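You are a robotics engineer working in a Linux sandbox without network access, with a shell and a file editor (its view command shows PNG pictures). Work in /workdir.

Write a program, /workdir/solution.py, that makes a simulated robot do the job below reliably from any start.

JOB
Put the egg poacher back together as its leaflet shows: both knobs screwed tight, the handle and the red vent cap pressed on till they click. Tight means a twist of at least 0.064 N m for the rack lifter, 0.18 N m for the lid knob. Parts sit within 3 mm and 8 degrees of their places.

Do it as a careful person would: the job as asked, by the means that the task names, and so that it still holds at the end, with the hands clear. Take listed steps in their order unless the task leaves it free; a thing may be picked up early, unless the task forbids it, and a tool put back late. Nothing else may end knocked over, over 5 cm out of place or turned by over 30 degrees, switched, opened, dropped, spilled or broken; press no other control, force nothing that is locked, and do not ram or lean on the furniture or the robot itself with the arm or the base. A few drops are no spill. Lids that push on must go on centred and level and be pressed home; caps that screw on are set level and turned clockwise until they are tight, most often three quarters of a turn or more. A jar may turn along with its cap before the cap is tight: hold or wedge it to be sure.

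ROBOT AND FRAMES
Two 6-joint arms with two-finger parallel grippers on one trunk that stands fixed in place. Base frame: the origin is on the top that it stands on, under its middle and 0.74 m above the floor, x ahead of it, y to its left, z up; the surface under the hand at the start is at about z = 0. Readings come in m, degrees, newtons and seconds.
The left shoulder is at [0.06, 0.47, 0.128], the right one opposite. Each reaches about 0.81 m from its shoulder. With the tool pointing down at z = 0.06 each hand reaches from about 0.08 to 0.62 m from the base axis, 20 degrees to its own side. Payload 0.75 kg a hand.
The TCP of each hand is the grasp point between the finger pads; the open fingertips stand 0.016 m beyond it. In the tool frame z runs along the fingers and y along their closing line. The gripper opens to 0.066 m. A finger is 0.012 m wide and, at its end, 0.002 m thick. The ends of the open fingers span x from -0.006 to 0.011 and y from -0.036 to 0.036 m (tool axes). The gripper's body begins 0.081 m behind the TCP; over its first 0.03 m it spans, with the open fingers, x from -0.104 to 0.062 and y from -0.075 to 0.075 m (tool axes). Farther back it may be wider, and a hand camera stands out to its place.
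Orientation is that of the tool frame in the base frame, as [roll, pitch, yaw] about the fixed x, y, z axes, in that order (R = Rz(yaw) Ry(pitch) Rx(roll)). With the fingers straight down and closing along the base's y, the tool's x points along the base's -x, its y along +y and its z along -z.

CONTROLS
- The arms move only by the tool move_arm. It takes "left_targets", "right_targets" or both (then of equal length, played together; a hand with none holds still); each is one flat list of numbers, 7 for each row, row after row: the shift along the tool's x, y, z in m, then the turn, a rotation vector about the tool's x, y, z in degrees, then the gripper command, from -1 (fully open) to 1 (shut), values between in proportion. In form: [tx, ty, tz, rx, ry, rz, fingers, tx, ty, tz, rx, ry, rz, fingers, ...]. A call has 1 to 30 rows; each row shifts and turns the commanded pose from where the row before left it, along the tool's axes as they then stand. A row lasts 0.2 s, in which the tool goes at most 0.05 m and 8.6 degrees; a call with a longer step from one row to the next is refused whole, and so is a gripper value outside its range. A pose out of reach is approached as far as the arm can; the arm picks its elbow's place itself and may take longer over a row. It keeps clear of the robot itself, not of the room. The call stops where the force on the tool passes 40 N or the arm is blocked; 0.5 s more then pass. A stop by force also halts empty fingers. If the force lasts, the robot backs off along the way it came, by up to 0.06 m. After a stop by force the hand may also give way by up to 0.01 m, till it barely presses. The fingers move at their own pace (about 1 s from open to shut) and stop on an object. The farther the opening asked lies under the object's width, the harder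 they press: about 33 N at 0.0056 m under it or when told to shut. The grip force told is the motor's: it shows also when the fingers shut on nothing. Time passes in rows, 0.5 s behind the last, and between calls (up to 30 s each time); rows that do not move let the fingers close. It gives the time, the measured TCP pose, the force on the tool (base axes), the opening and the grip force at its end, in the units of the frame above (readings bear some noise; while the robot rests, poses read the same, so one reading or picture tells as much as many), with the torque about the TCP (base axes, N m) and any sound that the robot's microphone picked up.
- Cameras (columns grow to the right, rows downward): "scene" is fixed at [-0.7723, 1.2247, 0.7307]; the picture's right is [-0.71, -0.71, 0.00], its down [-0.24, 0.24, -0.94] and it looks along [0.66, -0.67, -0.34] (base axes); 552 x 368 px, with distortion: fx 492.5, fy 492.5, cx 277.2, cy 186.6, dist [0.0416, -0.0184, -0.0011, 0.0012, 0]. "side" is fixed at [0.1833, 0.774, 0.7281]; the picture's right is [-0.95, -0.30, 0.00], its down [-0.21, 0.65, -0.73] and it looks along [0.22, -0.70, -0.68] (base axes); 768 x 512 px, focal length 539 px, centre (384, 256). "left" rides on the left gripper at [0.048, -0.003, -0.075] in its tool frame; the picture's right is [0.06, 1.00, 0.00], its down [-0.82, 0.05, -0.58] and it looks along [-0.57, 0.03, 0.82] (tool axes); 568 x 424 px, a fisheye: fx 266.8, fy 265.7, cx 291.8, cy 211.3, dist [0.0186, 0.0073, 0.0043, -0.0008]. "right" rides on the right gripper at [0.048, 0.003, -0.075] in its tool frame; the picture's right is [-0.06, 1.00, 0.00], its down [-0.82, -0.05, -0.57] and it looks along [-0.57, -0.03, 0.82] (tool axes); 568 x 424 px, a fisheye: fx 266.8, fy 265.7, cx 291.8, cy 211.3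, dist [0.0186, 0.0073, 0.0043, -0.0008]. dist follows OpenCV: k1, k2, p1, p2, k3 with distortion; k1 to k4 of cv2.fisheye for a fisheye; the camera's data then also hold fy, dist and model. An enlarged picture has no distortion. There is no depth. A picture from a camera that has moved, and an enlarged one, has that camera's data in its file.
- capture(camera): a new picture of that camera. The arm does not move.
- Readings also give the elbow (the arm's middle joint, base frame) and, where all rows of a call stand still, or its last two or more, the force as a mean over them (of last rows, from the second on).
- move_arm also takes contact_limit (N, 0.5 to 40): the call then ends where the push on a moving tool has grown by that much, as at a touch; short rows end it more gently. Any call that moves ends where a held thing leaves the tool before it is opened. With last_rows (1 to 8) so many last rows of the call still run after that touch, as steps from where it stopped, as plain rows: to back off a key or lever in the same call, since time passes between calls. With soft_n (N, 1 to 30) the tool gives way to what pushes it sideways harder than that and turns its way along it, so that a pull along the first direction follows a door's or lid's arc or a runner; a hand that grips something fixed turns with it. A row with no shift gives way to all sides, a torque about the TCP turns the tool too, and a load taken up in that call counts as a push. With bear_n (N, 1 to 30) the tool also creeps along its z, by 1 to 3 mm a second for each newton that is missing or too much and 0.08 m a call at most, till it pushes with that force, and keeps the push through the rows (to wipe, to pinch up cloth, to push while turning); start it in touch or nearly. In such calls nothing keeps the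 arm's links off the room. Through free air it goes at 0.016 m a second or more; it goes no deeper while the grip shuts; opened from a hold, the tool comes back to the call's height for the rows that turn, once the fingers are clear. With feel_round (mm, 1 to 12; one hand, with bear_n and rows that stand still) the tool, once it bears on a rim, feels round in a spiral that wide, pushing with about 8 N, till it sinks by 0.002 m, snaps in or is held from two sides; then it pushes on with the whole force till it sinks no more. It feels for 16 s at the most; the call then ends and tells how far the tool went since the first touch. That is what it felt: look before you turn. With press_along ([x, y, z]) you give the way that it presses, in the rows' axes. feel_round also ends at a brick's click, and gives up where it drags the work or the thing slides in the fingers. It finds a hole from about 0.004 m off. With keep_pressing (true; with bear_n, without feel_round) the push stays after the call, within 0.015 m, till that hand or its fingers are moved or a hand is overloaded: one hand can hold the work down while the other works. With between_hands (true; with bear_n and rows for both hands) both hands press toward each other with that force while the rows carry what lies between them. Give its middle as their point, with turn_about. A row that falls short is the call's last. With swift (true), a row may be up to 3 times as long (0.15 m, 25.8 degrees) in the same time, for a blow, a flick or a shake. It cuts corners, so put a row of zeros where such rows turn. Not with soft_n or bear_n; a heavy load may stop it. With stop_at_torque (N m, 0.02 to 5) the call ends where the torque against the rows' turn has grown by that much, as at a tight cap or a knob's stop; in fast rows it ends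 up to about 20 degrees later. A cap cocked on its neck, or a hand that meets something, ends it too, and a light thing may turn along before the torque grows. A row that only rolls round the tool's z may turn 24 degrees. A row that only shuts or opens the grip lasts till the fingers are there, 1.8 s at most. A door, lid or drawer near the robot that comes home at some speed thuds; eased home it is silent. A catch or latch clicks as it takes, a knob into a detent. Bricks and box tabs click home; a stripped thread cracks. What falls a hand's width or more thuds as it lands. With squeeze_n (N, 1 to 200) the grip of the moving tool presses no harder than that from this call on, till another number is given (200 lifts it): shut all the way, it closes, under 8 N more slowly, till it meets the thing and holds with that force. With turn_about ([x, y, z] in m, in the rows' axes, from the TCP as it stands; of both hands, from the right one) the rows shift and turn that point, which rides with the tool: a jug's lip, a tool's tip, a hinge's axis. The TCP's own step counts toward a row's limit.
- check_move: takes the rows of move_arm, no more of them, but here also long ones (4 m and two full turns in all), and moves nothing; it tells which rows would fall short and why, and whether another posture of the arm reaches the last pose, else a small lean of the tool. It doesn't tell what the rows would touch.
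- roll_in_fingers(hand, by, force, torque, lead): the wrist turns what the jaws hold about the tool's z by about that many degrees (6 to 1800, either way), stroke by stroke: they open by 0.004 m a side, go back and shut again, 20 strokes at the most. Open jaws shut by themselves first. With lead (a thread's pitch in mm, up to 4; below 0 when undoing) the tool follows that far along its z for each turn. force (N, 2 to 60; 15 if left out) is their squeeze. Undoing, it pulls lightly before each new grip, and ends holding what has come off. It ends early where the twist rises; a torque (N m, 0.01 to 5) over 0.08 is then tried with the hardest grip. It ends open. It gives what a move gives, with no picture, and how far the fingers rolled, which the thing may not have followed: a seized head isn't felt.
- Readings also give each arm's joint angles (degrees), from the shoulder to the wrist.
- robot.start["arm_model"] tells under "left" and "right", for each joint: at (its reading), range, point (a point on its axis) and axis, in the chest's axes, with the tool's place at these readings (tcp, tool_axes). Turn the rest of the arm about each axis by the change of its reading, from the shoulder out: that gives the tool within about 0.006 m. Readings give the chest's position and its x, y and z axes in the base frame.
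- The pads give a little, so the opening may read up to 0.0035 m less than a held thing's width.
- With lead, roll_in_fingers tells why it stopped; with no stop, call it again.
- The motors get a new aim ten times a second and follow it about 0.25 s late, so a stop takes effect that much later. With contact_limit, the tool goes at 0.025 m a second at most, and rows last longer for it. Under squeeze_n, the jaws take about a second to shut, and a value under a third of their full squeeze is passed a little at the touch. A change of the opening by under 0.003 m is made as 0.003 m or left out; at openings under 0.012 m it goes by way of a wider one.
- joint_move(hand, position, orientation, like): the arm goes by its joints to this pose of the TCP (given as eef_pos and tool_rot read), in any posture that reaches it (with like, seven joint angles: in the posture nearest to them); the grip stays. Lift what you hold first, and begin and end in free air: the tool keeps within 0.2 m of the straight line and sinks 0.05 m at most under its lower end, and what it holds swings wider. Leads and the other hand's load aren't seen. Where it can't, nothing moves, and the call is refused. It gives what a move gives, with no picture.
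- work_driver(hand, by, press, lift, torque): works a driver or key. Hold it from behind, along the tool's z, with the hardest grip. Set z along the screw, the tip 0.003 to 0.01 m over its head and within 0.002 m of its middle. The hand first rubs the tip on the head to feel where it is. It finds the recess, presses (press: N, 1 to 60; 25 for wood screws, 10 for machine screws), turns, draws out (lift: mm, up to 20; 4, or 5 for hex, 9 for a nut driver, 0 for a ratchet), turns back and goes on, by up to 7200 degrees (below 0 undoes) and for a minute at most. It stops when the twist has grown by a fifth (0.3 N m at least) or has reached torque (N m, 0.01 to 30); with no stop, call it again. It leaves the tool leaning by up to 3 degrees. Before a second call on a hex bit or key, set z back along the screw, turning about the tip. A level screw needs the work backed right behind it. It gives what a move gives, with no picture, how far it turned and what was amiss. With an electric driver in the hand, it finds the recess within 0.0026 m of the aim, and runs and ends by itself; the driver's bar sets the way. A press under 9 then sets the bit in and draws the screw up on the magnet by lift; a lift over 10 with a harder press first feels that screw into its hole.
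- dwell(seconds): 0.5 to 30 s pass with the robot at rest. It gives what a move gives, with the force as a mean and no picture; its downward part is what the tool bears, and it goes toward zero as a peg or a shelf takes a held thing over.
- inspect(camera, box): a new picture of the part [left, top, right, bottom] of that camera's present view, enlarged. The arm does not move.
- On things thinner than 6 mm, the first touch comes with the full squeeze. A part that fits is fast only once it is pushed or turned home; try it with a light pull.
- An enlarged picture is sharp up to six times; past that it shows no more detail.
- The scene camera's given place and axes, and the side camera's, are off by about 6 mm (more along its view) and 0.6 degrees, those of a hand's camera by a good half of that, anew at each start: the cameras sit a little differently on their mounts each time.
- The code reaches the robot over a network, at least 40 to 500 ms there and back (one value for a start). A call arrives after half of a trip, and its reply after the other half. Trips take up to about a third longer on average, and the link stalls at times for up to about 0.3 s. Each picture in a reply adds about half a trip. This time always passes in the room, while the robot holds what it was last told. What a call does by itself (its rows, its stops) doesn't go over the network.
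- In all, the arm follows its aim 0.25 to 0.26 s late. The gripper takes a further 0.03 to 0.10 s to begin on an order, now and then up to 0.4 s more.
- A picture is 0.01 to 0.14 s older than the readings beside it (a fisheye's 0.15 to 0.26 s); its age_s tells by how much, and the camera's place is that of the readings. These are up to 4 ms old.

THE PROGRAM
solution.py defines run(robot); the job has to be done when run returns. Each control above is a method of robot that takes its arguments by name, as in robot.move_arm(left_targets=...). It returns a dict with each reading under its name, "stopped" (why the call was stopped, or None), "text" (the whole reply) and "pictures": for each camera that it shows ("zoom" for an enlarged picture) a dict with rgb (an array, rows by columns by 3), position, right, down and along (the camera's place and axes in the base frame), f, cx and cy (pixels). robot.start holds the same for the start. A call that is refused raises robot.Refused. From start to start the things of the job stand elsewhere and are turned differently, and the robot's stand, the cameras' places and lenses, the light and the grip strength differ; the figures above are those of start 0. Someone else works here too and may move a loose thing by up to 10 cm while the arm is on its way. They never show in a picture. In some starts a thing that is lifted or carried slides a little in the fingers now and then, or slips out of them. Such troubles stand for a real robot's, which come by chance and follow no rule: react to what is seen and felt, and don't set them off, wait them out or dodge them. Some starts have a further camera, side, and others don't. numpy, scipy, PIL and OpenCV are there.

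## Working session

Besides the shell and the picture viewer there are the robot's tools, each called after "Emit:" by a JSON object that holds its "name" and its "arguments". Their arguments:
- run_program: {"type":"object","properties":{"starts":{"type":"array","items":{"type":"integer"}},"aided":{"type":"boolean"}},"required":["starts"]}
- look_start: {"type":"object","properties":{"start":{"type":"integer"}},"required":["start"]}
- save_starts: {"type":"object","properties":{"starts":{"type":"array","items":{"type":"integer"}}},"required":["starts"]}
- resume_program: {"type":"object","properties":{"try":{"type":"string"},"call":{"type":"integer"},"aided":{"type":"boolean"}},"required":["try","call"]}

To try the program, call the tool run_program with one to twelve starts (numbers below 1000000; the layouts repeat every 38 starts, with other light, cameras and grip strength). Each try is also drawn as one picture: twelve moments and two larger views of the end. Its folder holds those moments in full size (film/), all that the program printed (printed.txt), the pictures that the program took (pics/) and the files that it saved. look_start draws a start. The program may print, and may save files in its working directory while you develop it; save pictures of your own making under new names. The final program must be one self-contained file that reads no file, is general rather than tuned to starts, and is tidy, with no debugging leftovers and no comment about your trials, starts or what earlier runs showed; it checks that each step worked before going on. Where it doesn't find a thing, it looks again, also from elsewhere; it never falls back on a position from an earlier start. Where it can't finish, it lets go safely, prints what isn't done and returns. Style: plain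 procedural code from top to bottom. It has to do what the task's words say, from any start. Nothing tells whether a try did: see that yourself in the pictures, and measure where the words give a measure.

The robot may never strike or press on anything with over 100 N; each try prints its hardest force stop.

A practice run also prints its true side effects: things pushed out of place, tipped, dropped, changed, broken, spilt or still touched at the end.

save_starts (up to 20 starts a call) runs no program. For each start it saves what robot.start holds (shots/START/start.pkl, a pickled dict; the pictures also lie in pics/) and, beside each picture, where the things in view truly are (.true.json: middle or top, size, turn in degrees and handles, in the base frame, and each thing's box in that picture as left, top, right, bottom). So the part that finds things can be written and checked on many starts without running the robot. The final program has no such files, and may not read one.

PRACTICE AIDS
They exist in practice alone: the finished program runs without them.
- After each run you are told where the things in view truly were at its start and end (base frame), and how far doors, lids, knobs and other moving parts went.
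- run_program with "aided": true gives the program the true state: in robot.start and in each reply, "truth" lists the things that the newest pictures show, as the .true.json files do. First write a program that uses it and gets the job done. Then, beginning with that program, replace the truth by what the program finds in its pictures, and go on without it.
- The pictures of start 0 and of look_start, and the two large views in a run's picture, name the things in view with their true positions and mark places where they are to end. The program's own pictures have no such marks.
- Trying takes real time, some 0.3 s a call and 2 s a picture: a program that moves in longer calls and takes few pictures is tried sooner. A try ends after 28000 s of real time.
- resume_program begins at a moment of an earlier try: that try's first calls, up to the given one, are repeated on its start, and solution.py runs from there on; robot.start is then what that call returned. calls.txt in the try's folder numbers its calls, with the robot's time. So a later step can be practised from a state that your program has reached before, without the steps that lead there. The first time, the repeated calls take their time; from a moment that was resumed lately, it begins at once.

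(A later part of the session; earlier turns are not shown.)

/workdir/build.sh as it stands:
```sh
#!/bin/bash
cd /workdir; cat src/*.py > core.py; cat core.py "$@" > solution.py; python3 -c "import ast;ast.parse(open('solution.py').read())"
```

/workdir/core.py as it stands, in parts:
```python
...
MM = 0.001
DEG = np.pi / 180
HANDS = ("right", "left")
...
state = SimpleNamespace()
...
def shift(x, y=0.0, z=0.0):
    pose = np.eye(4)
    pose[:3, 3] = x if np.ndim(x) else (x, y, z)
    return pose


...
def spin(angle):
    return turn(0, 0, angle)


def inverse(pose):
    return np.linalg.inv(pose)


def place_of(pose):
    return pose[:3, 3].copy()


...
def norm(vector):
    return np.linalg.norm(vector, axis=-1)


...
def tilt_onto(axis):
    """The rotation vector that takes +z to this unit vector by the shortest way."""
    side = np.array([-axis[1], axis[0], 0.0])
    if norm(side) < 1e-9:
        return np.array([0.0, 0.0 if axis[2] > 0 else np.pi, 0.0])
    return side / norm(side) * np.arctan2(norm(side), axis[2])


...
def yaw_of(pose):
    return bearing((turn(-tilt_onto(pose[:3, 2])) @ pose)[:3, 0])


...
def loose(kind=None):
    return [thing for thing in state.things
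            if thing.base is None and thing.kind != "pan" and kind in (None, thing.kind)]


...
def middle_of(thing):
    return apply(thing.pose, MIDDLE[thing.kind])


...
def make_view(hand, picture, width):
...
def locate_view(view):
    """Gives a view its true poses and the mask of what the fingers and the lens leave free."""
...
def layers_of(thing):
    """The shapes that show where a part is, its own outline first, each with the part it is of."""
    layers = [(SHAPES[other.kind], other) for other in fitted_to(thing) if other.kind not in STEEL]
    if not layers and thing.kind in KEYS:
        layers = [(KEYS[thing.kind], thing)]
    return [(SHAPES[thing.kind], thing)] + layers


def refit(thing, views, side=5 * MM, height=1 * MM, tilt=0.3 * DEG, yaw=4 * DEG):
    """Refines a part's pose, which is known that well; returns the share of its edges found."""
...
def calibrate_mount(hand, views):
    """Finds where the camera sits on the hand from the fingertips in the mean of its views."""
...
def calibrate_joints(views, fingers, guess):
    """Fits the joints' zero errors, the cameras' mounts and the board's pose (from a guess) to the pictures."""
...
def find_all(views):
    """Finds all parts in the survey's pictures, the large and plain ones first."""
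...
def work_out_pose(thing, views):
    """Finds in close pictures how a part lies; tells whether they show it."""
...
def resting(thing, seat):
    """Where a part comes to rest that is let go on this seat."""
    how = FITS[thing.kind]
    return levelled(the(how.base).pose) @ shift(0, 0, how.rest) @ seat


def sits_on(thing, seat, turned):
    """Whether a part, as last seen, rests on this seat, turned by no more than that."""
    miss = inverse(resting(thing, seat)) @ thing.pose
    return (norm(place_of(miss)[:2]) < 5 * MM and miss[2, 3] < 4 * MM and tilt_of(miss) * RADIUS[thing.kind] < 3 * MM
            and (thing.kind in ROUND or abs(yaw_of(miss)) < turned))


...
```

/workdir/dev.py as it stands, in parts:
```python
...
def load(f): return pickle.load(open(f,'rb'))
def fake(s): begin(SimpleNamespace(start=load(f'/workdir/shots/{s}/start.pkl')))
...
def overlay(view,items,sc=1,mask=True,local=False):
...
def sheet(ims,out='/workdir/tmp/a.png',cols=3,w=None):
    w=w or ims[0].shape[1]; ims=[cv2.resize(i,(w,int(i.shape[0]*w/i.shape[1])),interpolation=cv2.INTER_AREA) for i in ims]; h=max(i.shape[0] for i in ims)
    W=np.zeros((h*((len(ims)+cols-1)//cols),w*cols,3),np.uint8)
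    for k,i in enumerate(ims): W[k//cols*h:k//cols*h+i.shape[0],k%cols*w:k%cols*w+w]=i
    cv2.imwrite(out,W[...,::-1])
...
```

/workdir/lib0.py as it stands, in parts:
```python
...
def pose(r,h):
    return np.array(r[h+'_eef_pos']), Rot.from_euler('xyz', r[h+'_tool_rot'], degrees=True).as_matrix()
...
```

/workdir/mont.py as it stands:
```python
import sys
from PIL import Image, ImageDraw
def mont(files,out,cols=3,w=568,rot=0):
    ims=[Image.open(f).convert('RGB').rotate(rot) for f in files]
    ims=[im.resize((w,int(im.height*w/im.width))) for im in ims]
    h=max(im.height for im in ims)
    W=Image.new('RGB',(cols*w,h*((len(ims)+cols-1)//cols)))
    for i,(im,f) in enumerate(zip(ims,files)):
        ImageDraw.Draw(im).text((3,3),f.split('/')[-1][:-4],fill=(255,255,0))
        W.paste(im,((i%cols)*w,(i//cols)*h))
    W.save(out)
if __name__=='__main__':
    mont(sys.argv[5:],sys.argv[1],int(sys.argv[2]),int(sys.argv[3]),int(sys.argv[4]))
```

View /workdir/tmp/a.png

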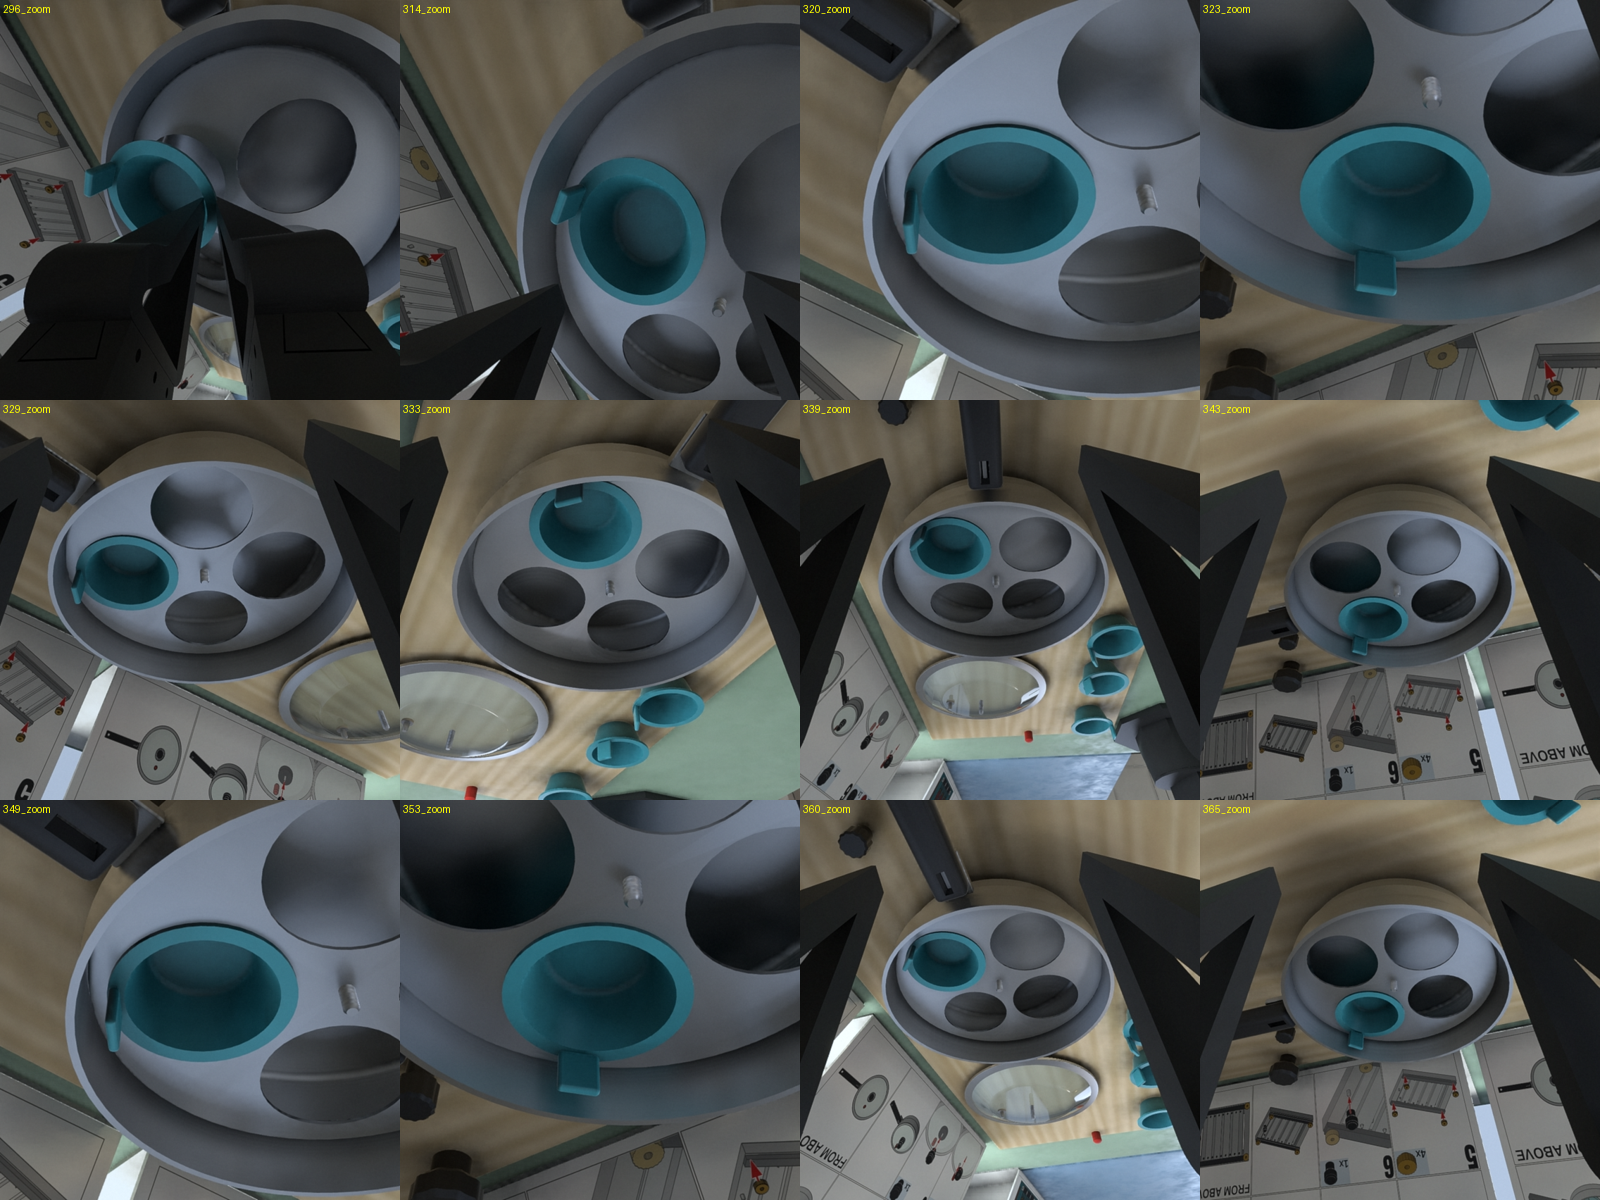

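```bash
cd /workdir && cat > solution.py <<'EOF'
def run(robot):
    print({k:v for k,v in robot.start.items() if k in ('heard','stopped','right_eef_pos','right_tool_rot','right_wrist_force','right_width')})
EOF
cat dev.py | head -70; P=runs/045_start29/pics; ls $P/*.png | sed 's/.*\///' | sort -n | tr '\n' ' ' | cut -c1-900
```

```text
import pickle, glob, json, sys, time
sys.path.insert(0,'/workdir')
from core import *
import core
np.set_printoptions(suppress=True,linewidth=200,precision=2)
def load(f): return pickle.load(open(f,'rb'))
def fake(s): begin(SimpleNamespace(start=load(f'/workdir/shots/{s}/start.pkl')))
def oldview(f,h):
    p=load(f); return locate_view(make_view(h,p,p['r'][h+'_width']))
def truths(s):
    th={}
    for f in sorted(glob.glob(f'/workdir/shots/{s}/pics/*.true.json')):
        for t in json.load(open(f))['things']: th[(t['name'],tuple(t['centre']))]=t
    return list(th.values())
def overlay(view,items,sc=1,mask=True,local=False):
    im=cv2.resize(view.rgb,None,fx=sc,fy=sc,interpolation=cv2.INTER_CUBIC)
    if mask:
        for c in cv2.findContours(cv2.resize(view.free.astype(np.uint8),None,fx=sc,fy=sc),cv2.RETR_LIST,cv2.CHAIN_APPROX_NONE)[0]: cv2.polylines(im,[c],True,(0,120,255),1)
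    for shape,pose in items:
        T=pose if local else inverse(view.camera)@pose
        uv=to_pixels(view,apply(T,outline(shape,T)[0]))
        for u,v in uv[is_free(view,uv)]: cv2.circle(im,(int(((u+.5)*sc-.5)*16),int(((v+.5)*sc-.5)*16)),12,(255,0,255),-1,cv2.LINE_AA,4)
    return im
def sheet(ims,out='/workdir/tmp/a.png',cols=3,w=None):
    w=w or ims[0].shape[1]; ims=[cv2.resize(i,(w,int(i.shape[0]*w/i.shape[1])),interpolation=cv2.INTER_AREA) for i in ims]; h=max(i.shape[0] for i in ims)
    W=np.zeros((h*((len(ims)+cols-1)//cols),w*cols,3),np.uint8)
    for k,i in enumerate(ims): W[k//cols*h:k//cols*h+i.shape[0],k%cols*w:k%cols*w+w]=i
    cv2.imwrite(out,W[...,::-1])
def unslim(d):
    v=SimpleNamespace(**{**d,'heights':None}); v.image=cv2.GaussianBlur(np.sqrt(v.rgb.astype(np.float32) + 8), (0, 0), 0.7); return v
def load_survey(d,verbose=False):
    S=load(d+'/survey.pkl'); begin(SimpleNamespace(start=S['start']))
    V=[unslim(v) for v in S['views']]; T=[unslim(v) for v in S['tips']]
    sh=[calibrate_mount(h,[v for v in V[::2]+T if v.hand==h]) for h in HANDS]
    V=[locate_view(v) for v in V]
    share,arms,board=calibrate_joints(V,state.board)
    for h in HANDS: state.arm[h].offsets,state.arm[h].mount=arms[h]
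    state.board=board
    if verbose:
        print(d,np.array(sh),round(share,2),place_of(board)/MM,round(yaw_of(board)/DEG,2))
        for h in HANDS: a=state.arm[h]; print('  ',h,a.offsets/DEG,(place_of(a.mount)-place_of(a.read_mount))/MM,rotation_vector(a.mount@inverse(a.read_mount))/DEG)
    return [locate_view(v) for v in V],[locate_view(v) for v in T],S['start'].get('truth')
def load_close(d):
    S=load(d+'/close.pkl'); begin(SimpleNamespace(start=S['start']))
    for h in HANDS: state.arm[h].offsets,state.arm[h].mount=S['arm'][h]
    state.board=S['board']
    return [locate_view(unslim(v)) for v in S['views']],{k:[locate_view(unslim(v)) for v in vs] for k,vs in S['close'].items()},S['start']['truth']
def truth_pose(tr,name,k=0):
    t=sorted([t for t in tr if t['name']==name],key=lambda t:t['centre'][1])[k]
    return shift(t['centre'][0],t['centre'][1],t['foot_top_z'][0])@spin(t['yaw']*DEG)
def truth_list(tr):
    b=[t for t in tr if t['name']=='poacher board'][0]
    off=state.board@inverse(shift(b['centre'][0],b['centre'][1],0)@spin((b['yaw']+90)*DEG)); out=[]
    for t in tr:
        k=t['name'].split()[-1]
        if k in SHAPES: out.append((k,off@shift(t['centre'][0],t['centre'][1],t['foot_top_z'][0])@spin(t['yaw']*DEG+(np.pi/2 if k=='cup' else 0))@shift(-.016 if k=='pan' else 0),t['tilt']))
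    return out
def surveys():
    for s in (0,2,9,14): yield s,load_survey(f'runs/011_start{s}')[0]
    for s in (20,27): yield s,load_close(f'runs/012_start{s}')[0]
def unslim(d):
    d=dict(d)
    if d['rgb'].ndim<3: d['rgb']=cv2.imdecode(d['rgb'],1)
    v=SimpleNamespace(**{**d,'heights':None}); v.image=cv2.GaussianBlur(np.sqrt(v.rgb.astype(np.float32) + 8), (0, 0), 0.7); return v
def load_kept(f):
    """a pkl written by devlog.keep -> (thing, views, record)"""
    D=load(glob.glob('/workdir/runs/'+f)[0]); vars(state).update(D['state'])
    state.arm={h:SimpleNamespace(offsets=a[0],mount=a[1],read_mount=a[2],grip=-1,cast=a[3] if len(a)>3 else 1.05) for h,a in D['arm'].items()}
    return (state.things[D['index']] if D['index'] is not None else None),[locate_view(unslim(v)) for v in D['views']],D
def recalibrate(run):
000_left.png 000_right.png 000_scene.png 000_side.png 005_right.png 009_right.png 013_right.png 017_right.png 021_right.png 025_right.png 029_right.png 033_left.png 037_left.png 041_left.png 045_left.png 049_left.png 053_left.png 057_left.png 062_zoom.png 066_zoom.png 071_zoom.png 075_zoom.png 079_zoom.png 099_zoom.png 106_zoom.png 108_zoom.png 117_zoom.png 133_zoom.png 140_zoom.png 144_zoom.png 149_right.png 177_zoom.png 181_zoom.png 186_zoom.png 190_zoom.png 196_zoom.png 214_zoom.png 221_zoom.png 223_zoom.png 232_zoom.png 256_zoom.png 261_zoom.png 265_zoom.png 268_zoom.png 275_zoom.png 289_zoom.png 298_zoom.png 300_zoom.png 310_zoom.png 323_zoom.png 331_zoom.png 334_zoom.png 339_zoom.png 357_zoom.png 364_zoom.png 366_zoom.png 374_zoom.png 387_zoom.png 393_zoom.png 397_zoom.png 402_zoom.png 416_zoom.png 422_zoom.png 424_zoom.png 433_zoom.png 450_zoom.png 457_zoom.png 460_zoom.png 465_zo
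```

Emit:
{"name": "resume_program", "arguments": {"try": "045_start29", "call": 210}}

```text
start 29: the program ran to its end; ended at 376 s after 0 calls; force stops 0; side effects: po pan is still touched; po handle is still touched; picture: runs/049_start29/film.png
truly, at the start (base frame, m): poacher pan middle [0.405, -0.001, 0.041], turned -90.0 degrees; poacher rack middle [0.276, -0.32, 0.022], turned -70.0 degrees; poaching cup middle [0.177, 0.341, 0.034], turned -11.0 degrees; poaching cup middle [0.235, 0.213, 0.034], turned -125.0 degrees; poaching cup middle [0.235, 0.111, 0.034], turned -65.0 degrees; poaching cup middle [0.116, -0.075, 0.022], turned -20.0 degrees; poacher lid middle [0.41, 0.25, 0.032], turned -90.0 degrees; finger guard middle [0.104, 0.116, 0.004], turned 23.0 degrees; rack lifter middle [0.494, -0.157, 0.024], turned -163.0 degrees; lid knob middle [0.442, -0.227, 0.027], turned 15.0 degrees; vent cap middle [0.359, 0.382, 0.02], turned -90.0 degrees; poacher handle middle [0.461, -0.358, 0.021], turned -86.0 degrees; poacher board middle [0.35, 0.015, 0.006], turned -90.0 degrees; grease filter leaflet middle [0.644, -0.205, 0.133], turned -90.0 degrees; egg poacher leaflet middle [0.644, 0.235, 0.133], turned -90.0 degrees
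truly, at the end (base frame, m): poacher pan middle [0.373, -0.046, 0.041], turned -88.0 degrees; poacher rack middle [0.375, -0.03, 0.05], turned 2.0 degrees; poaching cup middle [0.177, 0.341, 0.034], turned -11.0 degrees; poaching cup middle [0.235, 0.213, 0.034], turned -125.0 degrees; poaching cup middle [0.235, 0.111, 0.034], turned -65.0 degrees; poaching cup middle [0.116, -0.075, 0.022], turned -20.0 degrees; poacher lid middle [0.41, 0.25, 0.032], turned -90.0 degrees; finger guard middle [0.104, 0.116, 0.004], turned 23.0 degrees; rack lifter middle [0.494, -0.157, 0.024], turned -163.0 degrees; lid knob middle [0.442, -0.227, 0.027], turned 15.0 degrees; vent cap middle [0.359, 0.382, 0.02], turned -90.0 degrees; poacher handle middle [0.375, -0.209, 0.057], turned -90.0 degrees; poacher board middle [0.35, 0.015, 0.006], turned -90.0 degrees; grease filter leaflet middle [0.644, -0.205, 0.133], turned -90.0 degrees; egg poacher leaflet middle [0.644, 0.235, 0.133], turned -90.0 degrees
{'stopped': None, 'right_eef_pos': [0.3791, -0.1521, 0.0633], 'right_tool_rot': [-178.6, -1.4, -86.3], 'right_wrist_force': [-6.8, -5.7, 2.7], 'right_width': 0.0235}
```

Emit:
{"name": "resume_program", "arguments": {"try": "045_start29", "call": 211}}

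```text
start 29: the program ran to its end; ended at 377 s after 0 calls; force stops 0; side effects: po pan is still touched; po handle is still touched; picture: runs/050_start29/film.png
truly, at the start (base frame, m): poacher pan middle [0.405, -0.001, 0.041], turned -90.0 degrees; poacher rack middle [0.276, -0.32, 0.022], turned -70.0 degrees; poaching cup middle [0.177, 0.341, 0.034], turned -11.0 degrees; poaching cup middle [0.235, 0.213, 0.034], turned -125.0 degrees; poaching cup middle [0.235, 0.111, 0.034], turned -65.0 degrees; poaching cup middle [0.116, -0.075, 0.022], turned -20.0 degrees; poacher lid middle [0.41, 0.25, 0.032], turned -90.0 degrees; finger guard middle [0.104, 0.116, 0.004], turned 23.0 degrees; rack lifter middle [0.494, -0.157, 0.024], turned -163.0 degrees; lid knob middle [0.442, -0.227, 0.027], turned 15.0 degrees; vent cap middle [0.359, 0.382, 0.02], turned -90.0 degrees; poacher handle middle [0.461, -0.358, 0.021], turned -86.0 degrees; poacher board middle [0.35, 0.015, 0.006], turned -90.0 degrees; grease filter leaflet middle [0.644, -0.205, 0.133], turned -90.0 degrees; egg poacher leaflet middle [0.644, 0.235, 0.133], turned -90.0 degrees
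truly, at the end (base frame, m): poacher pan middle [0.373, -0.046, 0.041], turned -89.0 degrees; poacher rack middle [0.375, -0.03, 0.05], turned 1.0 degrees; poaching cup middle [0.177, 0.341, 0.034], turned -11.0 degrees; poaching cup middle [0.235, 0.213, 0.034], turned -125.0 degrees; poaching cup middle [0.235, 0.111, 0.034], turned -65.0 degrees; poaching cup middle [0.116, -0.075, 0.022], turned -20.0 degrees; poacher lid middle [0.41, 0.25, 0.032], turned -90.0 degrees; finger guard middle [0.104, 0.116, 0.004], turned 23.0 degrees; rack lifter middle [0.494, -0.157, 0.024], turned -163.0 degrees; lid knob middle [0.442, -0.227, 0.027], turned 15.0 degrees; vent cap middle [0.359, 0.382, 0.02], turned -90.0 degrees; poacher handle middle [0.375, -0.209, 0.057], turned -91.0 degrees; poacher board middle [0.35, 0.015, 0.006], turned -90.0 degrees; grease filter leaflet middle [0.644, -0.205, 0.133], turned -90.0 degrees; egg poacher leaflet middle [0.644, 0.235, 0.133], turned -90.0 degrees
{'stopped': None, 'right_eef_pos': [0.3787, -0.1522, 0.0631], 'right_tool_rot': [-178.9, -1.7, -86.4], 'right_wrist_force': [-7.6, -7.2, 0.5], 'right_width': 0.0235}
```

```bash
cd /workdir && P=runs/045_start29/pics; python3 mont.py tmp/a.png 3 520 0 $P/{214,221,223,232,256,261}_zoom.png; sed -n 70,100p dev.py; grep -E "heard|call (19|20|21|22)[0-9] " runs/046_start29/log.txt | head -20 | cut -c1-250
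```

```text
def recalibrate(run):
    _,V,D=load_kept(run+'/000_survey.pkl'); state.board=shift(.35,0,0)
    for a in state.arm.values(): a.offsets=np.zeros(6); a.mount=a.read_mount
    F=[calibrate_mount(h,[v for v in V if v.hand==h]) for h in HANDS]; V=[locate_view(v) for v in V]
    m0={h:state.arm[h].mount for h in HANDS}
    share,arms,state.board=calibrate_joints(V,F,shift(.35,0,0))
    for h in HANDS: state.arm[h].offsets,state.arm[h].mount=arms[h]
    return [locate_view(v) for v in V],F,share,m0
   call 208 {'bear_n': 10, 'feel_round': 3} | the right tool went since the first touch: [0.0, -0.0006, -0.0098] / stopped in row 2 (right hand): it sank and bears again, or is held from two sides
   call 209 {'bear_n': 22} | heard: snap
```

View /workdir/tmp/a.png

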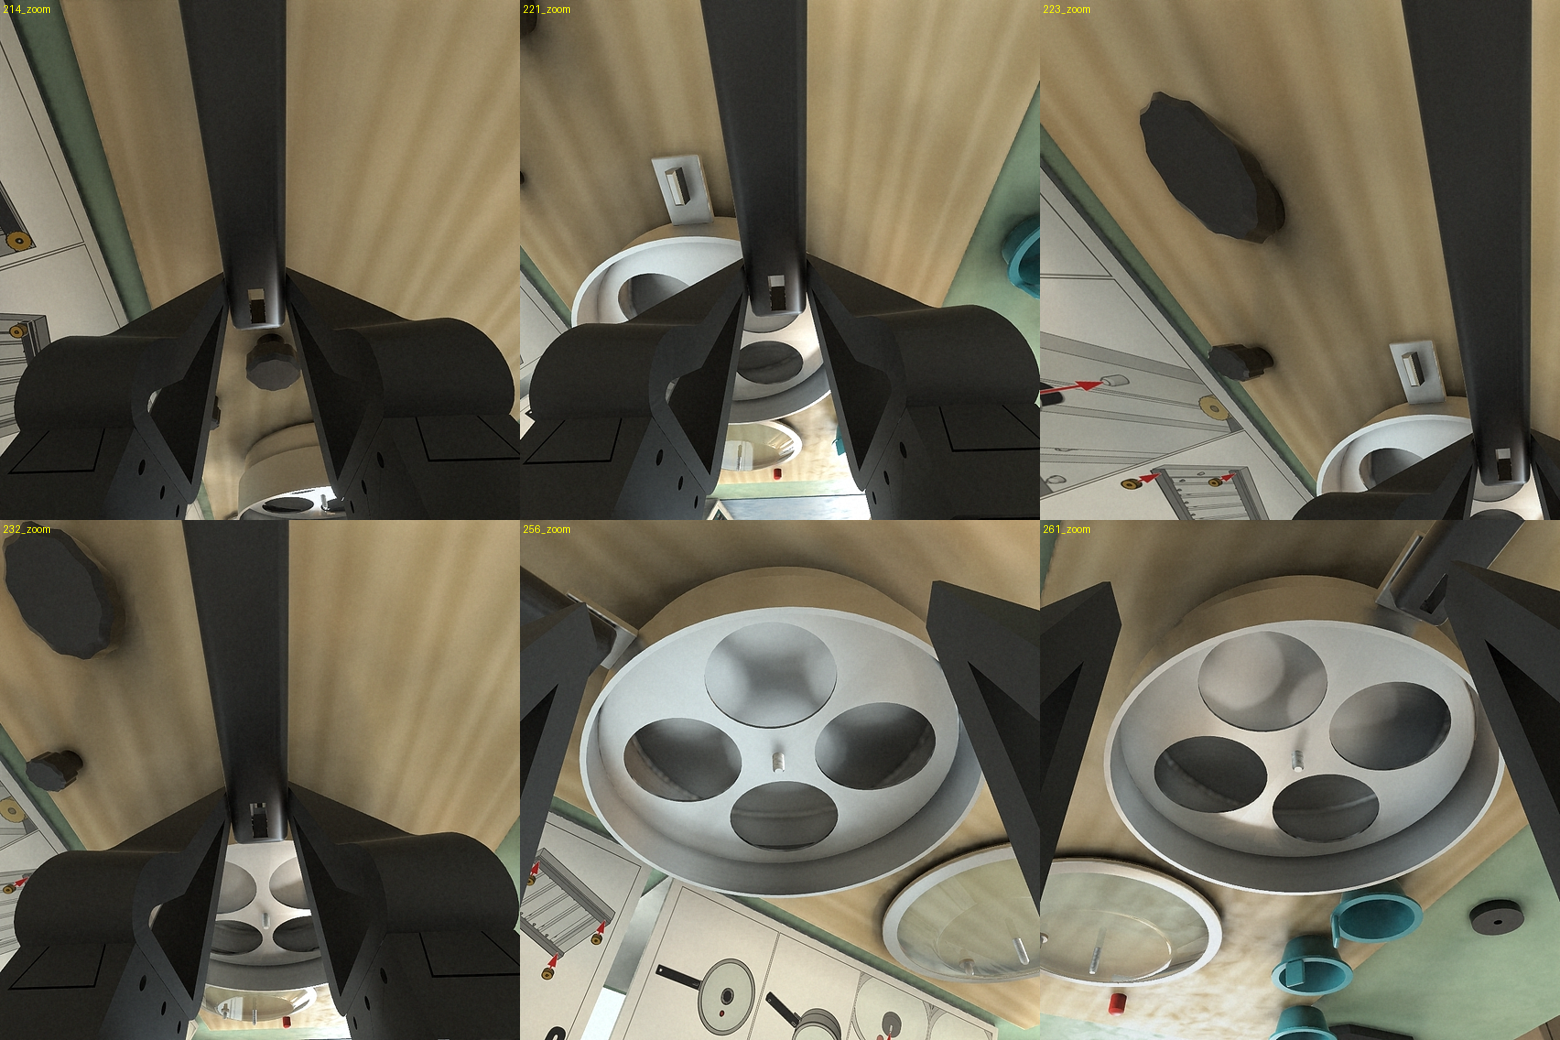

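Emit:
{"name": "resume_program", "arguments": {"try": "046_start29", "call": 209}}

```text
start 29: the program ran to its end; ended at 371 s after 0 calls; force stops 0; side effects: po pan is still touched; po handle is still touched; picture: runs/051_start29/film.png
truly, at the start (base frame, m): poacher pan middle [0.405, -0.001, 0.041], turned -90.0 degrees; poacher rack middle [0.276, -0.32, 0.022], turned -70.0 degrees; poaching cup middle [0.177, 0.341, 0.034], turned -11.0 degrees; poaching cup middle [0.235, 0.213, 0.034], turned -125.0 degrees; poaching cup middle [0.235, 0.111, 0.034], turned -65.0 degrees; poaching cup middle [0.116, -0.075, 0.022], turned -20.0 degrees; poacher lid middle [0.41, 0.25, 0.032], turned -90.0 degrees; finger guard middle [0.104, 0.116, 0.004], turned 23.0 degrees; rack lifter middle [0.494, -0.157, 0.024], turned -163.0 degrees; lid knob middle [0.442, -0.227, 0.027], turned 15.0 degrees; vent cap middle [0.359, 0.382, 0.02], turned -90.0 degrees; poacher handle middle [0.461, -0.358, 0.021], turned -86.0 degrees; poacher board middle [0.35, 0.015, 0.006], turned -90.0 degrees; grease filter leaflet middle [0.644, -0.205, 0.133], turned -90.0 degrees; egg poacher leaflet middle [0.644, 0.235, 0.133], turned -90.0 degrees
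truly, at the end (base frame, m): poacher pan middle [0.374, -0.046, 0.041], turned -89.0 degrees; poacher rack middle [0.376, -0.03, 0.05], turned 1.0 degrees; poaching cup middle [0.177, 0.341, 0.034], turned -11.0 degrees; poaching cup middle [0.235, 0.213, 0.034], turned -125.0 degrees; poaching cup middle [0.235, 0.111, 0.034], turned -65.0 degrees; poaching cup middle [0.116, -0.075, 0.022], turned -20.0 degrees; poacher lid middle [0.41, 0.25, 0.032], turned -90.0 degrees; finger guard middle [0.104, 0.116, 0.004], turned 23.0 degrees; rack lifter middle [0.494, -0.157, 0.024], turned -163.0 degrees; lid knob middle [0.442, -0.227, 0.027], turned 15.0 degrees; vent cap middle [0.359, 0.382, 0.02], turned -90.0 degrees; poacher handle middle [0.375, -0.209, 0.057], turned -90.0 degrees; poacher board middle [0.35, 0.015, 0.006], turned -90.0 degrees; grease filter leaflet middle [0.644, -0.205, 0.133], turned -90.0 degrees; egg poacher leaflet middle [0.644, 0.235, 0.133], turned -90.0 degrees
{'stopped': None, 'right_eef_pos': [0.3787, -0.1513, 0.0634], 'right_tool_rot': [-178.5, -2.0, -86.5], 'right_wrist_force': [-0.1, 0.4, 26.7], 'right_width': 0.0233, 'heard': 'snap'}
```

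Emit:
{"name": "resume_program", "arguments": {"try": "045_start29", "call": 212}}

```text
start 29: the program ran to its end; ended at 379 s after 0 calls; force stops 0; side effects: none; picture: runs/052_start29/film.png
truly, at the start (base frame, m): poacher pan middle [0.405, -0.001, 0.041], turned -90.0 degrees; poacher rack middle [0.276, -0.32, 0.022], turned -70.0 degrees; poaching cup middle [0.177, 0.341, 0.034], turned -11.0 degrees; poaching cup middle [0.235, 0.213, 0.034], turned -125.0 degrees; poaching cup middle [0.235, 0.111, 0.034], turned -65.0 degrees; poaching cup middle [0.116, -0.075, 0.022], turned -20.0 degrees; poacher lid middle [0.41, 0.25, 0.032], turned -90.0 degrees; finger guard middle [0.104, 0.116, 0.004], turned 23.0 degrees; rack lifter middle [0.494, -0.157, 0.024], turned -163.0 degrees; lid knob middle [0.442, -0.227, 0.027], turned 15.0 degrees; vent cap middle [0.359, 0.382, 0.02], turned -90.0 degrees; poacher handle middle [0.461, -0.358, 0.021], turned -86.0 degrees; poacher board middle [0.35, 0.015, 0.006], turned -90.0 degrees; grease filter leaflet middle [0.644, -0.205, 0.133], turned -90.0 degrees; egg poacher leaflet middle [0.644, 0.235, 0.133], turned -90.0 degrees
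truly, at the end (base frame, m): poacher pan middle [0.373, -0.046, 0.041], turned -89.0 degrees; poacher rack middle [0.375, -0.03, 0.05], turned 1.0 degrees; poaching cup middle [0.177, 0.341, 0.034], turned -11.0 degrees; poaching cup middle [0.235, 0.213, 0.034], turned -125.0 degrees; poaching cup middle [0.235, 0.111, 0.034], turned -65.0 degrees; poaching cup middle [0.116, -0.075, 0.022], turned -20.0 degrees; poacher lid middle [0.41, 0.25, 0.032], turned -90.0 degrees; finger guard middle [0.104, 0.116, 0.004], turned 23.0 degrees; rack lifter middle [0.494, -0.157, 0.024], turned -163.0 degrees; lid knob middle [0.442, -0.227, 0.027], turned 15.0 degrees; vent cap middle [0.359, 0.382, 0.02], turned -90.0 degrees; poacher handle middle [0.375, -0.209, 0.058], turned -90.0 degrees; poacher board middle [0.35, 0.015, 0.006], turned -90.0 degrees; grease filter leaflet middle [0.644, -0.205, 0.133], turned -90.0 degrees; egg poacher leaflet middle [0.644, 0.235, 0.133], turned -90.0 degrees
{'stopped': None, 'right_eef_pos': [0.3777, -0.1529, 0.0623], 'right_tool_rot': [-179.3, -2.0, -86.4], 'right_wrist_force': [-6.7, -7.4, 1.0], 'right_width': 0.0444, 'heard': 'snap'}
```

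```bash
cd /workdir && cat > solution.py <<'EOF'
def run(robot):
    def go(rows):
        r=robot.move_arm(right_targets=[float(v) for row in rows for v in row])
        print({k:v for k,v in r.items() if k in ('heard','stopped','right_eef_pos','right_wrist_force','right_width')})
    go([[0,0,0,0,0,0,1]]*2)
    for k in range(6): go([[0,0,-.002,0,0,0,1]]*2)
EOF
```

```text
(no output)
```

Emit:
{"name": "resume_program", "arguments": {"try": "045_start29", "call": 212}}

```text
start 29: the program ran to its end; ended at 390 s after 7 calls; force stops 0; side effects: po pan is still touched; po handle is still touched; picture: runs/053_start29/film.png
truly, at the start (base frame, m): poacher pan middle [0.405, -0.001, 0.041], turned -90.0 degrees; poacher rack middle [0.276, -0.32, 0.022], turned -70.0 degrees; poaching cup middle [0.177, 0.341, 0.034], turned -11.0 degrees; poaching cup middle [0.235, 0.213, 0.034], turned -125.0 degrees; poaching cup middle [0.235, 0.111, 0.034], turned -65.0 degrees; poaching cup middle [0.116, -0.075, 0.022], turned -20.0 degrees; poacher lid middle [0.41, 0.25, 0.032], turned -90.0 degrees; finger guard middle [0.104, 0.116, 0.004], turned 23.0 degrees; rack lifter middle [0.494, -0.157, 0.024], turned -163.0 degrees; lid knob middle [0.442, -0.227, 0.027], turned 15.0 degrees; vent cap middle [0.359, 0.382, 0.02], turned -90.0 degrees; poacher handle middle [0.461, -0.358, 0.021], turned -86.0 degrees; poacher board middle [0.35, 0.015, 0.006], turned -90.0 degrees; grease filter leaflet middle [0.644, -0.205, 0.133], turned -90.0 degrees; egg poacher leaflet middle [0.644, 0.235, 0.133], turned -90.0 degrees
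truly, at the end (base frame, m): poacher pan middle [0.371, -0.048, 0.045], turned -89.0 degrees; poacher rack middle [0.373, -0.032, 0.054], turned 1.0 degrees; poaching cup middle [0.177, 0.341, 0.034], turned -11.0 degrees; poaching cup middle [0.235, 0.213, 0.034], turned -125.0 degrees; poaching cup middle [0.235, 0.111, 0.034], turned -65.0 degrees; poaching cup middle [0.116, -0.075, 0.022], turned -20.0 degrees; poacher lid middle [0.41, 0.25, 0.032], turned -90.0 degrees; finger guard middle [0.104, 0.116, 0.004], turned 23.0 degrees; rack lifter middle [0.494, -0.157, 0.024], turned -163.0 degrees; lid knob middle [0.442, -0.227, 0.027], turned 15.0 degrees; vent cap middle [0.359, 0.382, 0.02], turned -90.0 degrees; poacher handle middle [0.37, -0.21, 0.068], turned -91.0 degrees; poacher board middle [0.35, 0.015, 0.006], turned -90.0 degrees; grease filter leaflet middle [0.644, -0.205, 0.133], turned -90.0 degrees; egg poacher leaflet middle [0.644, 0.235, 0.133], turned -90.0 degrees
{'stopped': None, 'right_eef_pos': [0.3777, -0.1532, 0.0615], 'right_wrist_force': [-8.5, -10.3, -0.6], 'right_width': 0.0241}
{'stopped': None, 'right_eef_pos': [0.3773, -0.1534, 0.0617], 'right_wrist_force': [-9.6, -9.5, -5.1], 'right_width': 0.0241}
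{'stopped': None, 'right_eef_pos': [0.3764, -0.154, 0.0629], 'right_wrist_force': [-9.3, -8.4, -6.6], 'right_width': 0.0241}
{'stopped': None, 'right_eef_pos': [0.3762, -0.154, 0.0631], 'right_wrist_force': [-5.2, -5.9, -8.3], 'right_width': 0.0241}
{'stopped': None, 'right_eef_pos': [0.3759, -0.1544, 0.0652], 'right_wrist_force': [-6.0, -6.7, -8.5], 'right_width': 0.0241}
{'stopped': None, 'right_eef_pos': [0.3754, -0.1548, 0.0664], 'right_wrist_force': [-4.7, -3.5, -10.0], 'right_width': 0.0241}
{'stopped': None, 'right_eef_pos': [0.3757, -0.1544, 0.0695], 'right_wrist_force': [-4.7, -4.4, -11.0], 'right_width': 0.0241}
```

```bash
cd /workdir && ./build.sh && cat > tmp/replay.py <<'EOF'
from dev import *
from PIL import Image
def pic(run,name):
    d=json.load(open(f'runs/{run}/pics/{name}.json')); d['rgb']=np.array(Image.open(f'runs/{run}/pics/{name}.png').convert('RGB')); return d
def view(run,name,hand,width=.066): return locate_view(make_view(hand,pic(run,name),width))
def boot(run,s):
    fake(s)
    names=sorted((f.split('/')[-1][:-5] for f in glob.glob(f'runs/{run}/pics/*.json') if f.endswith(('left.json','right.json')) and '/000_' not in f),key=lambda n:int(n.split('_')[0]))[:14]
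    V=[view(run,n,n.split('_')[1]) for n in names]
    F=[calibrate_mount(h,[v for v in V if v.hand==h]) for h in HANDS]; V=[locate_view(v) for v in V]
    share,arms,state.board=calibrate_joints(V,F,shift(.35,0,0))
    for h in HANDS: state.arm[h].offsets,state.arm[h].mount=arms[h]
    V=[locate_view(v) for v in V]; find_all(V); return V
def P(pose): return f"{place_of(pose)/MM} tilt{tilt_onto(pose[:3,2])[:2]/DEG} yaw{yaw_of(pose)/DEG:.1f}"
EOF
cat > tmp/r37.py <<'EOF'
import sys; sys.path.insert(0,'/workdir/tmp')
from replay import *
R='045_start37'; boot(R,37)
for t in state.things: print(t.kind,P(t.pose))
pickle.dump({k:v for k,v in vars(state).items() if k not in('robot','reply')},open('tmp/st37.pkl','wb'))
EOF
echo ok
```

```text
ok
```

Emit:
{"name": "save_starts", "arguments": {"starts": [28,29,30,31,32,33,34,35,36,37]}}

```text
shots/28: start.pkl, pics/000_scene.true.json, pics/000_right.true.json, pics/000_left.true.json, pics/000_side.true.json
shots/29: start.pkl, pics/000_scene.true.json, pics/000_right.true.json, pics/000_left.true.json, pics/000_side.true.json
shots/30: start.pkl, pics/000_scene.true.json, pics/000_right.true.json, pics/000_left.true.json, pics/000_side.true.json
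shots/31: start.pkl, pics/000_scene.true.json, pics/000_right.true.json, pics/000_left.true.json, pics/000_side.true.json
shots/32: start.pkl, pics/000_scene.true.json, pics/000_right.true.json, pics/000_left.true.json, pics/000_side.true.json
shots/33: start.pkl, pics/000_scene.true.json, pics/000_right.true.json, pics/000_left.true.json, pics/000_side.true.json
shots/34: start.pkl, pics/000_scene.true.json, pics/000_right.true.json, pics/000_left.true.json, pics/000_side.true.json
shots/35: start.pkl, pics/000_scene.true.json, pics/000_right.true.json, pics/000_left.true.json, pics/000_side.true.json
shots/36: start.pkl, pics/000_scene.true.json, pics/000_right.true.json, pics/000_left.true.json, pics/000_side.true.json
shots/37: start.pkl, pics/000_scene.true.json, pics/000_right.true.json, pics/000_left.true.json, pics/000_side.true.json
```

```bash
cd /workdir && ./py tmp/r37.py && cat > tmp/r37b.py <<'EOF'
import sys; sys.path.insert(0,'/workdir/tmp')
from replay import *
R='045_start37'; vars(state).update(load('tmp/st37.pkl'))
V=lambda *ns:[view(R,f'{n:03d}_zoom','right') for n in ns]
pan,rack,handle=the('pan'),the('rack'),the('handle')
pan.pose=shift(.375+.0,-.024,.012)@spin(-91*DEG)
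print(work_out_pose(pan,V(170,174)),P(pan.pose))
rack.pose=pan.pose@FITS['rack'].seat; rack.base=pan
handle.pose=pan.pose@FITS['handle'].seat; handle.base=pan
print('rack',work_out_pose(rack,V(245,249)),P(rack.pose),'pan',P(pan.pose))
cup=min(loose('cup'),key=lambda cup: norm(middle_of(cup)-SHOULDER['right']))
seats=[spin(yaw)@FITS['cup'].seat for yaw in ANY_YAW[3::6]]
seat=min(seats,key=lambda s:-norm(place_of(rack.pose@s)-SHOULDER['left']))
seat=max(seats,key=lambda s:(rack.pose@s)[0,3]-(rack.pose@s)[1,3])
def rep():
    m=inverse(resting(cup,seat))@cup.pose; print('   miss',P(m),sits_on(cup,seat,6*DEG),'rack',P(rack.pose))
v=V(314); cup.pose=resting(cup,seat); print(refit(rack,v,side=3*MM,yaw=DEG)); cup.pose=resting(cup,seat)
print(refit(cup,v,side=3*MM,height=2.5*MM,tilt=2*DEG)); rep()
ims=[overlay(v[0],[(s,cup.pose) for s,_ in layers_of(cup)]+[(s,rack.pose) for s,_ in layers_of(rack)])]
v=V(320,323); print('cup',work_out_pose(cup,v),P(cup.pose)); rep()
ims+=[overlay(x,[(s,cup.pose) for s,_ in layers_of(cup)]) for x in v]
v=V(329,333); print('rack',work_out_pose(rack,v)); rep()
ims+=[overlay(x,[(s,rack.pose) for s,_ in layers_of(rack)]) for x in v]
v=V(339,343); print('pan',work_out_pose(pan,v),P(pan.pose)); rep()
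v=V(349,353); print('cup',work_out_pose(cup,v),P(cup.pose)); rep()
ims+=[overlay(v[0],[(s,cup.pose) for s,_ in layers_of(cup)])]
sheet(ims,w=520)
EOF
./py tmp/r37b.py
```

```text
pan [396.52  16.49  12.51] tilt[-0.14 -0.05] yaw-90.0
lid [401.33 252.75  11.65] tilt[ 0.12 -0.01] yaw0.2
rack [ 267.03 -248.41   12.23] tilt[-0.36 -0.07] yaw0.2
cup [226.43  10.57  10.47] tilt[ 0.18 -0.02] yaw-11.0
cup [226.1  112.95  10.35] tilt[-0.15 -0.29] yaw24.8
cup [225.8  215.35  10.38] tilt[-0.71 -0.28] yaw-33.6
cup [224.47 356.06  11.45] tilt[-0.74 -0.14] yaw-176.2
cap [328.16 438.9   11.22] tilt[-0.02  0.01] yaw-0.2
handle [ 443.21 -318.7    11.91] tilt[0.22 0.21] yaw42.6
guard [123.19 -54.26  -0.76] tilt[-0.08 -0.15] yaw-0.5
lifter [ 425.67 -176.42   11.54] tilt[ 0.01 -0.18] yaw-0.7
knob [ 495.58 -217.59   11.94] tilt[0.01 0.03] yaw1.9
True [371.97 -22.44  13.23] tilt[0.06 0.06] yaw-91.0
rack True [373.63 -21.43  41.06] tilt[ 0.05 -0.03] yaw-0.4 pan [373.6  -21.4   13.23] tilt[0.06 0.06] yaw-91.0
0.2283464566929134
0.8274760383386581
   miss [-2.26 -7.62  1.56] tilt[-0.11 -0.05] yaw-0.5 False rack [373.63 -21.43  41.06] tilt[ 0.05 -0.03] yaw-0.4
cup True [401.95 -60.79  24.74] tilt[0.01 0.03] yaw-45.7
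   miss [-2.09 -7.49  1.18] tilt[-0.02  0.02] yaw-0.4 False rack [373.63 -21.43  41.06] tilt[ 0.05 -0.03] yaw-0.4
rack True
   miss [ 2.76 -2.39  1.93] tilt[-0.02  0.02] yaw-0.2 True rack [366.71 -21.46  40.31] tilt[-0.02  0.06] yaw-0.5
pan True [367.12 -22.53  13.18] tilt[0.05 0.08] yaw-90.5
   miss [ 1.63 -2.44  1.98] tilt[-0.02  0.02] yaw-0.8 True rack [367.16 -22.56  40.27] tilt[-0.03  0.08] yaw0.0
cup True [401.9  -60.73  24.69] tilt[0.03 0.03] yaw-47.8
   miss [ 1.55 -2.44  1.92] tilt[-0.    0.04] yaw-2.8 True rack [367.16 -22.56  40.27] tilt[-0.03  0.08] yaw0.0
```

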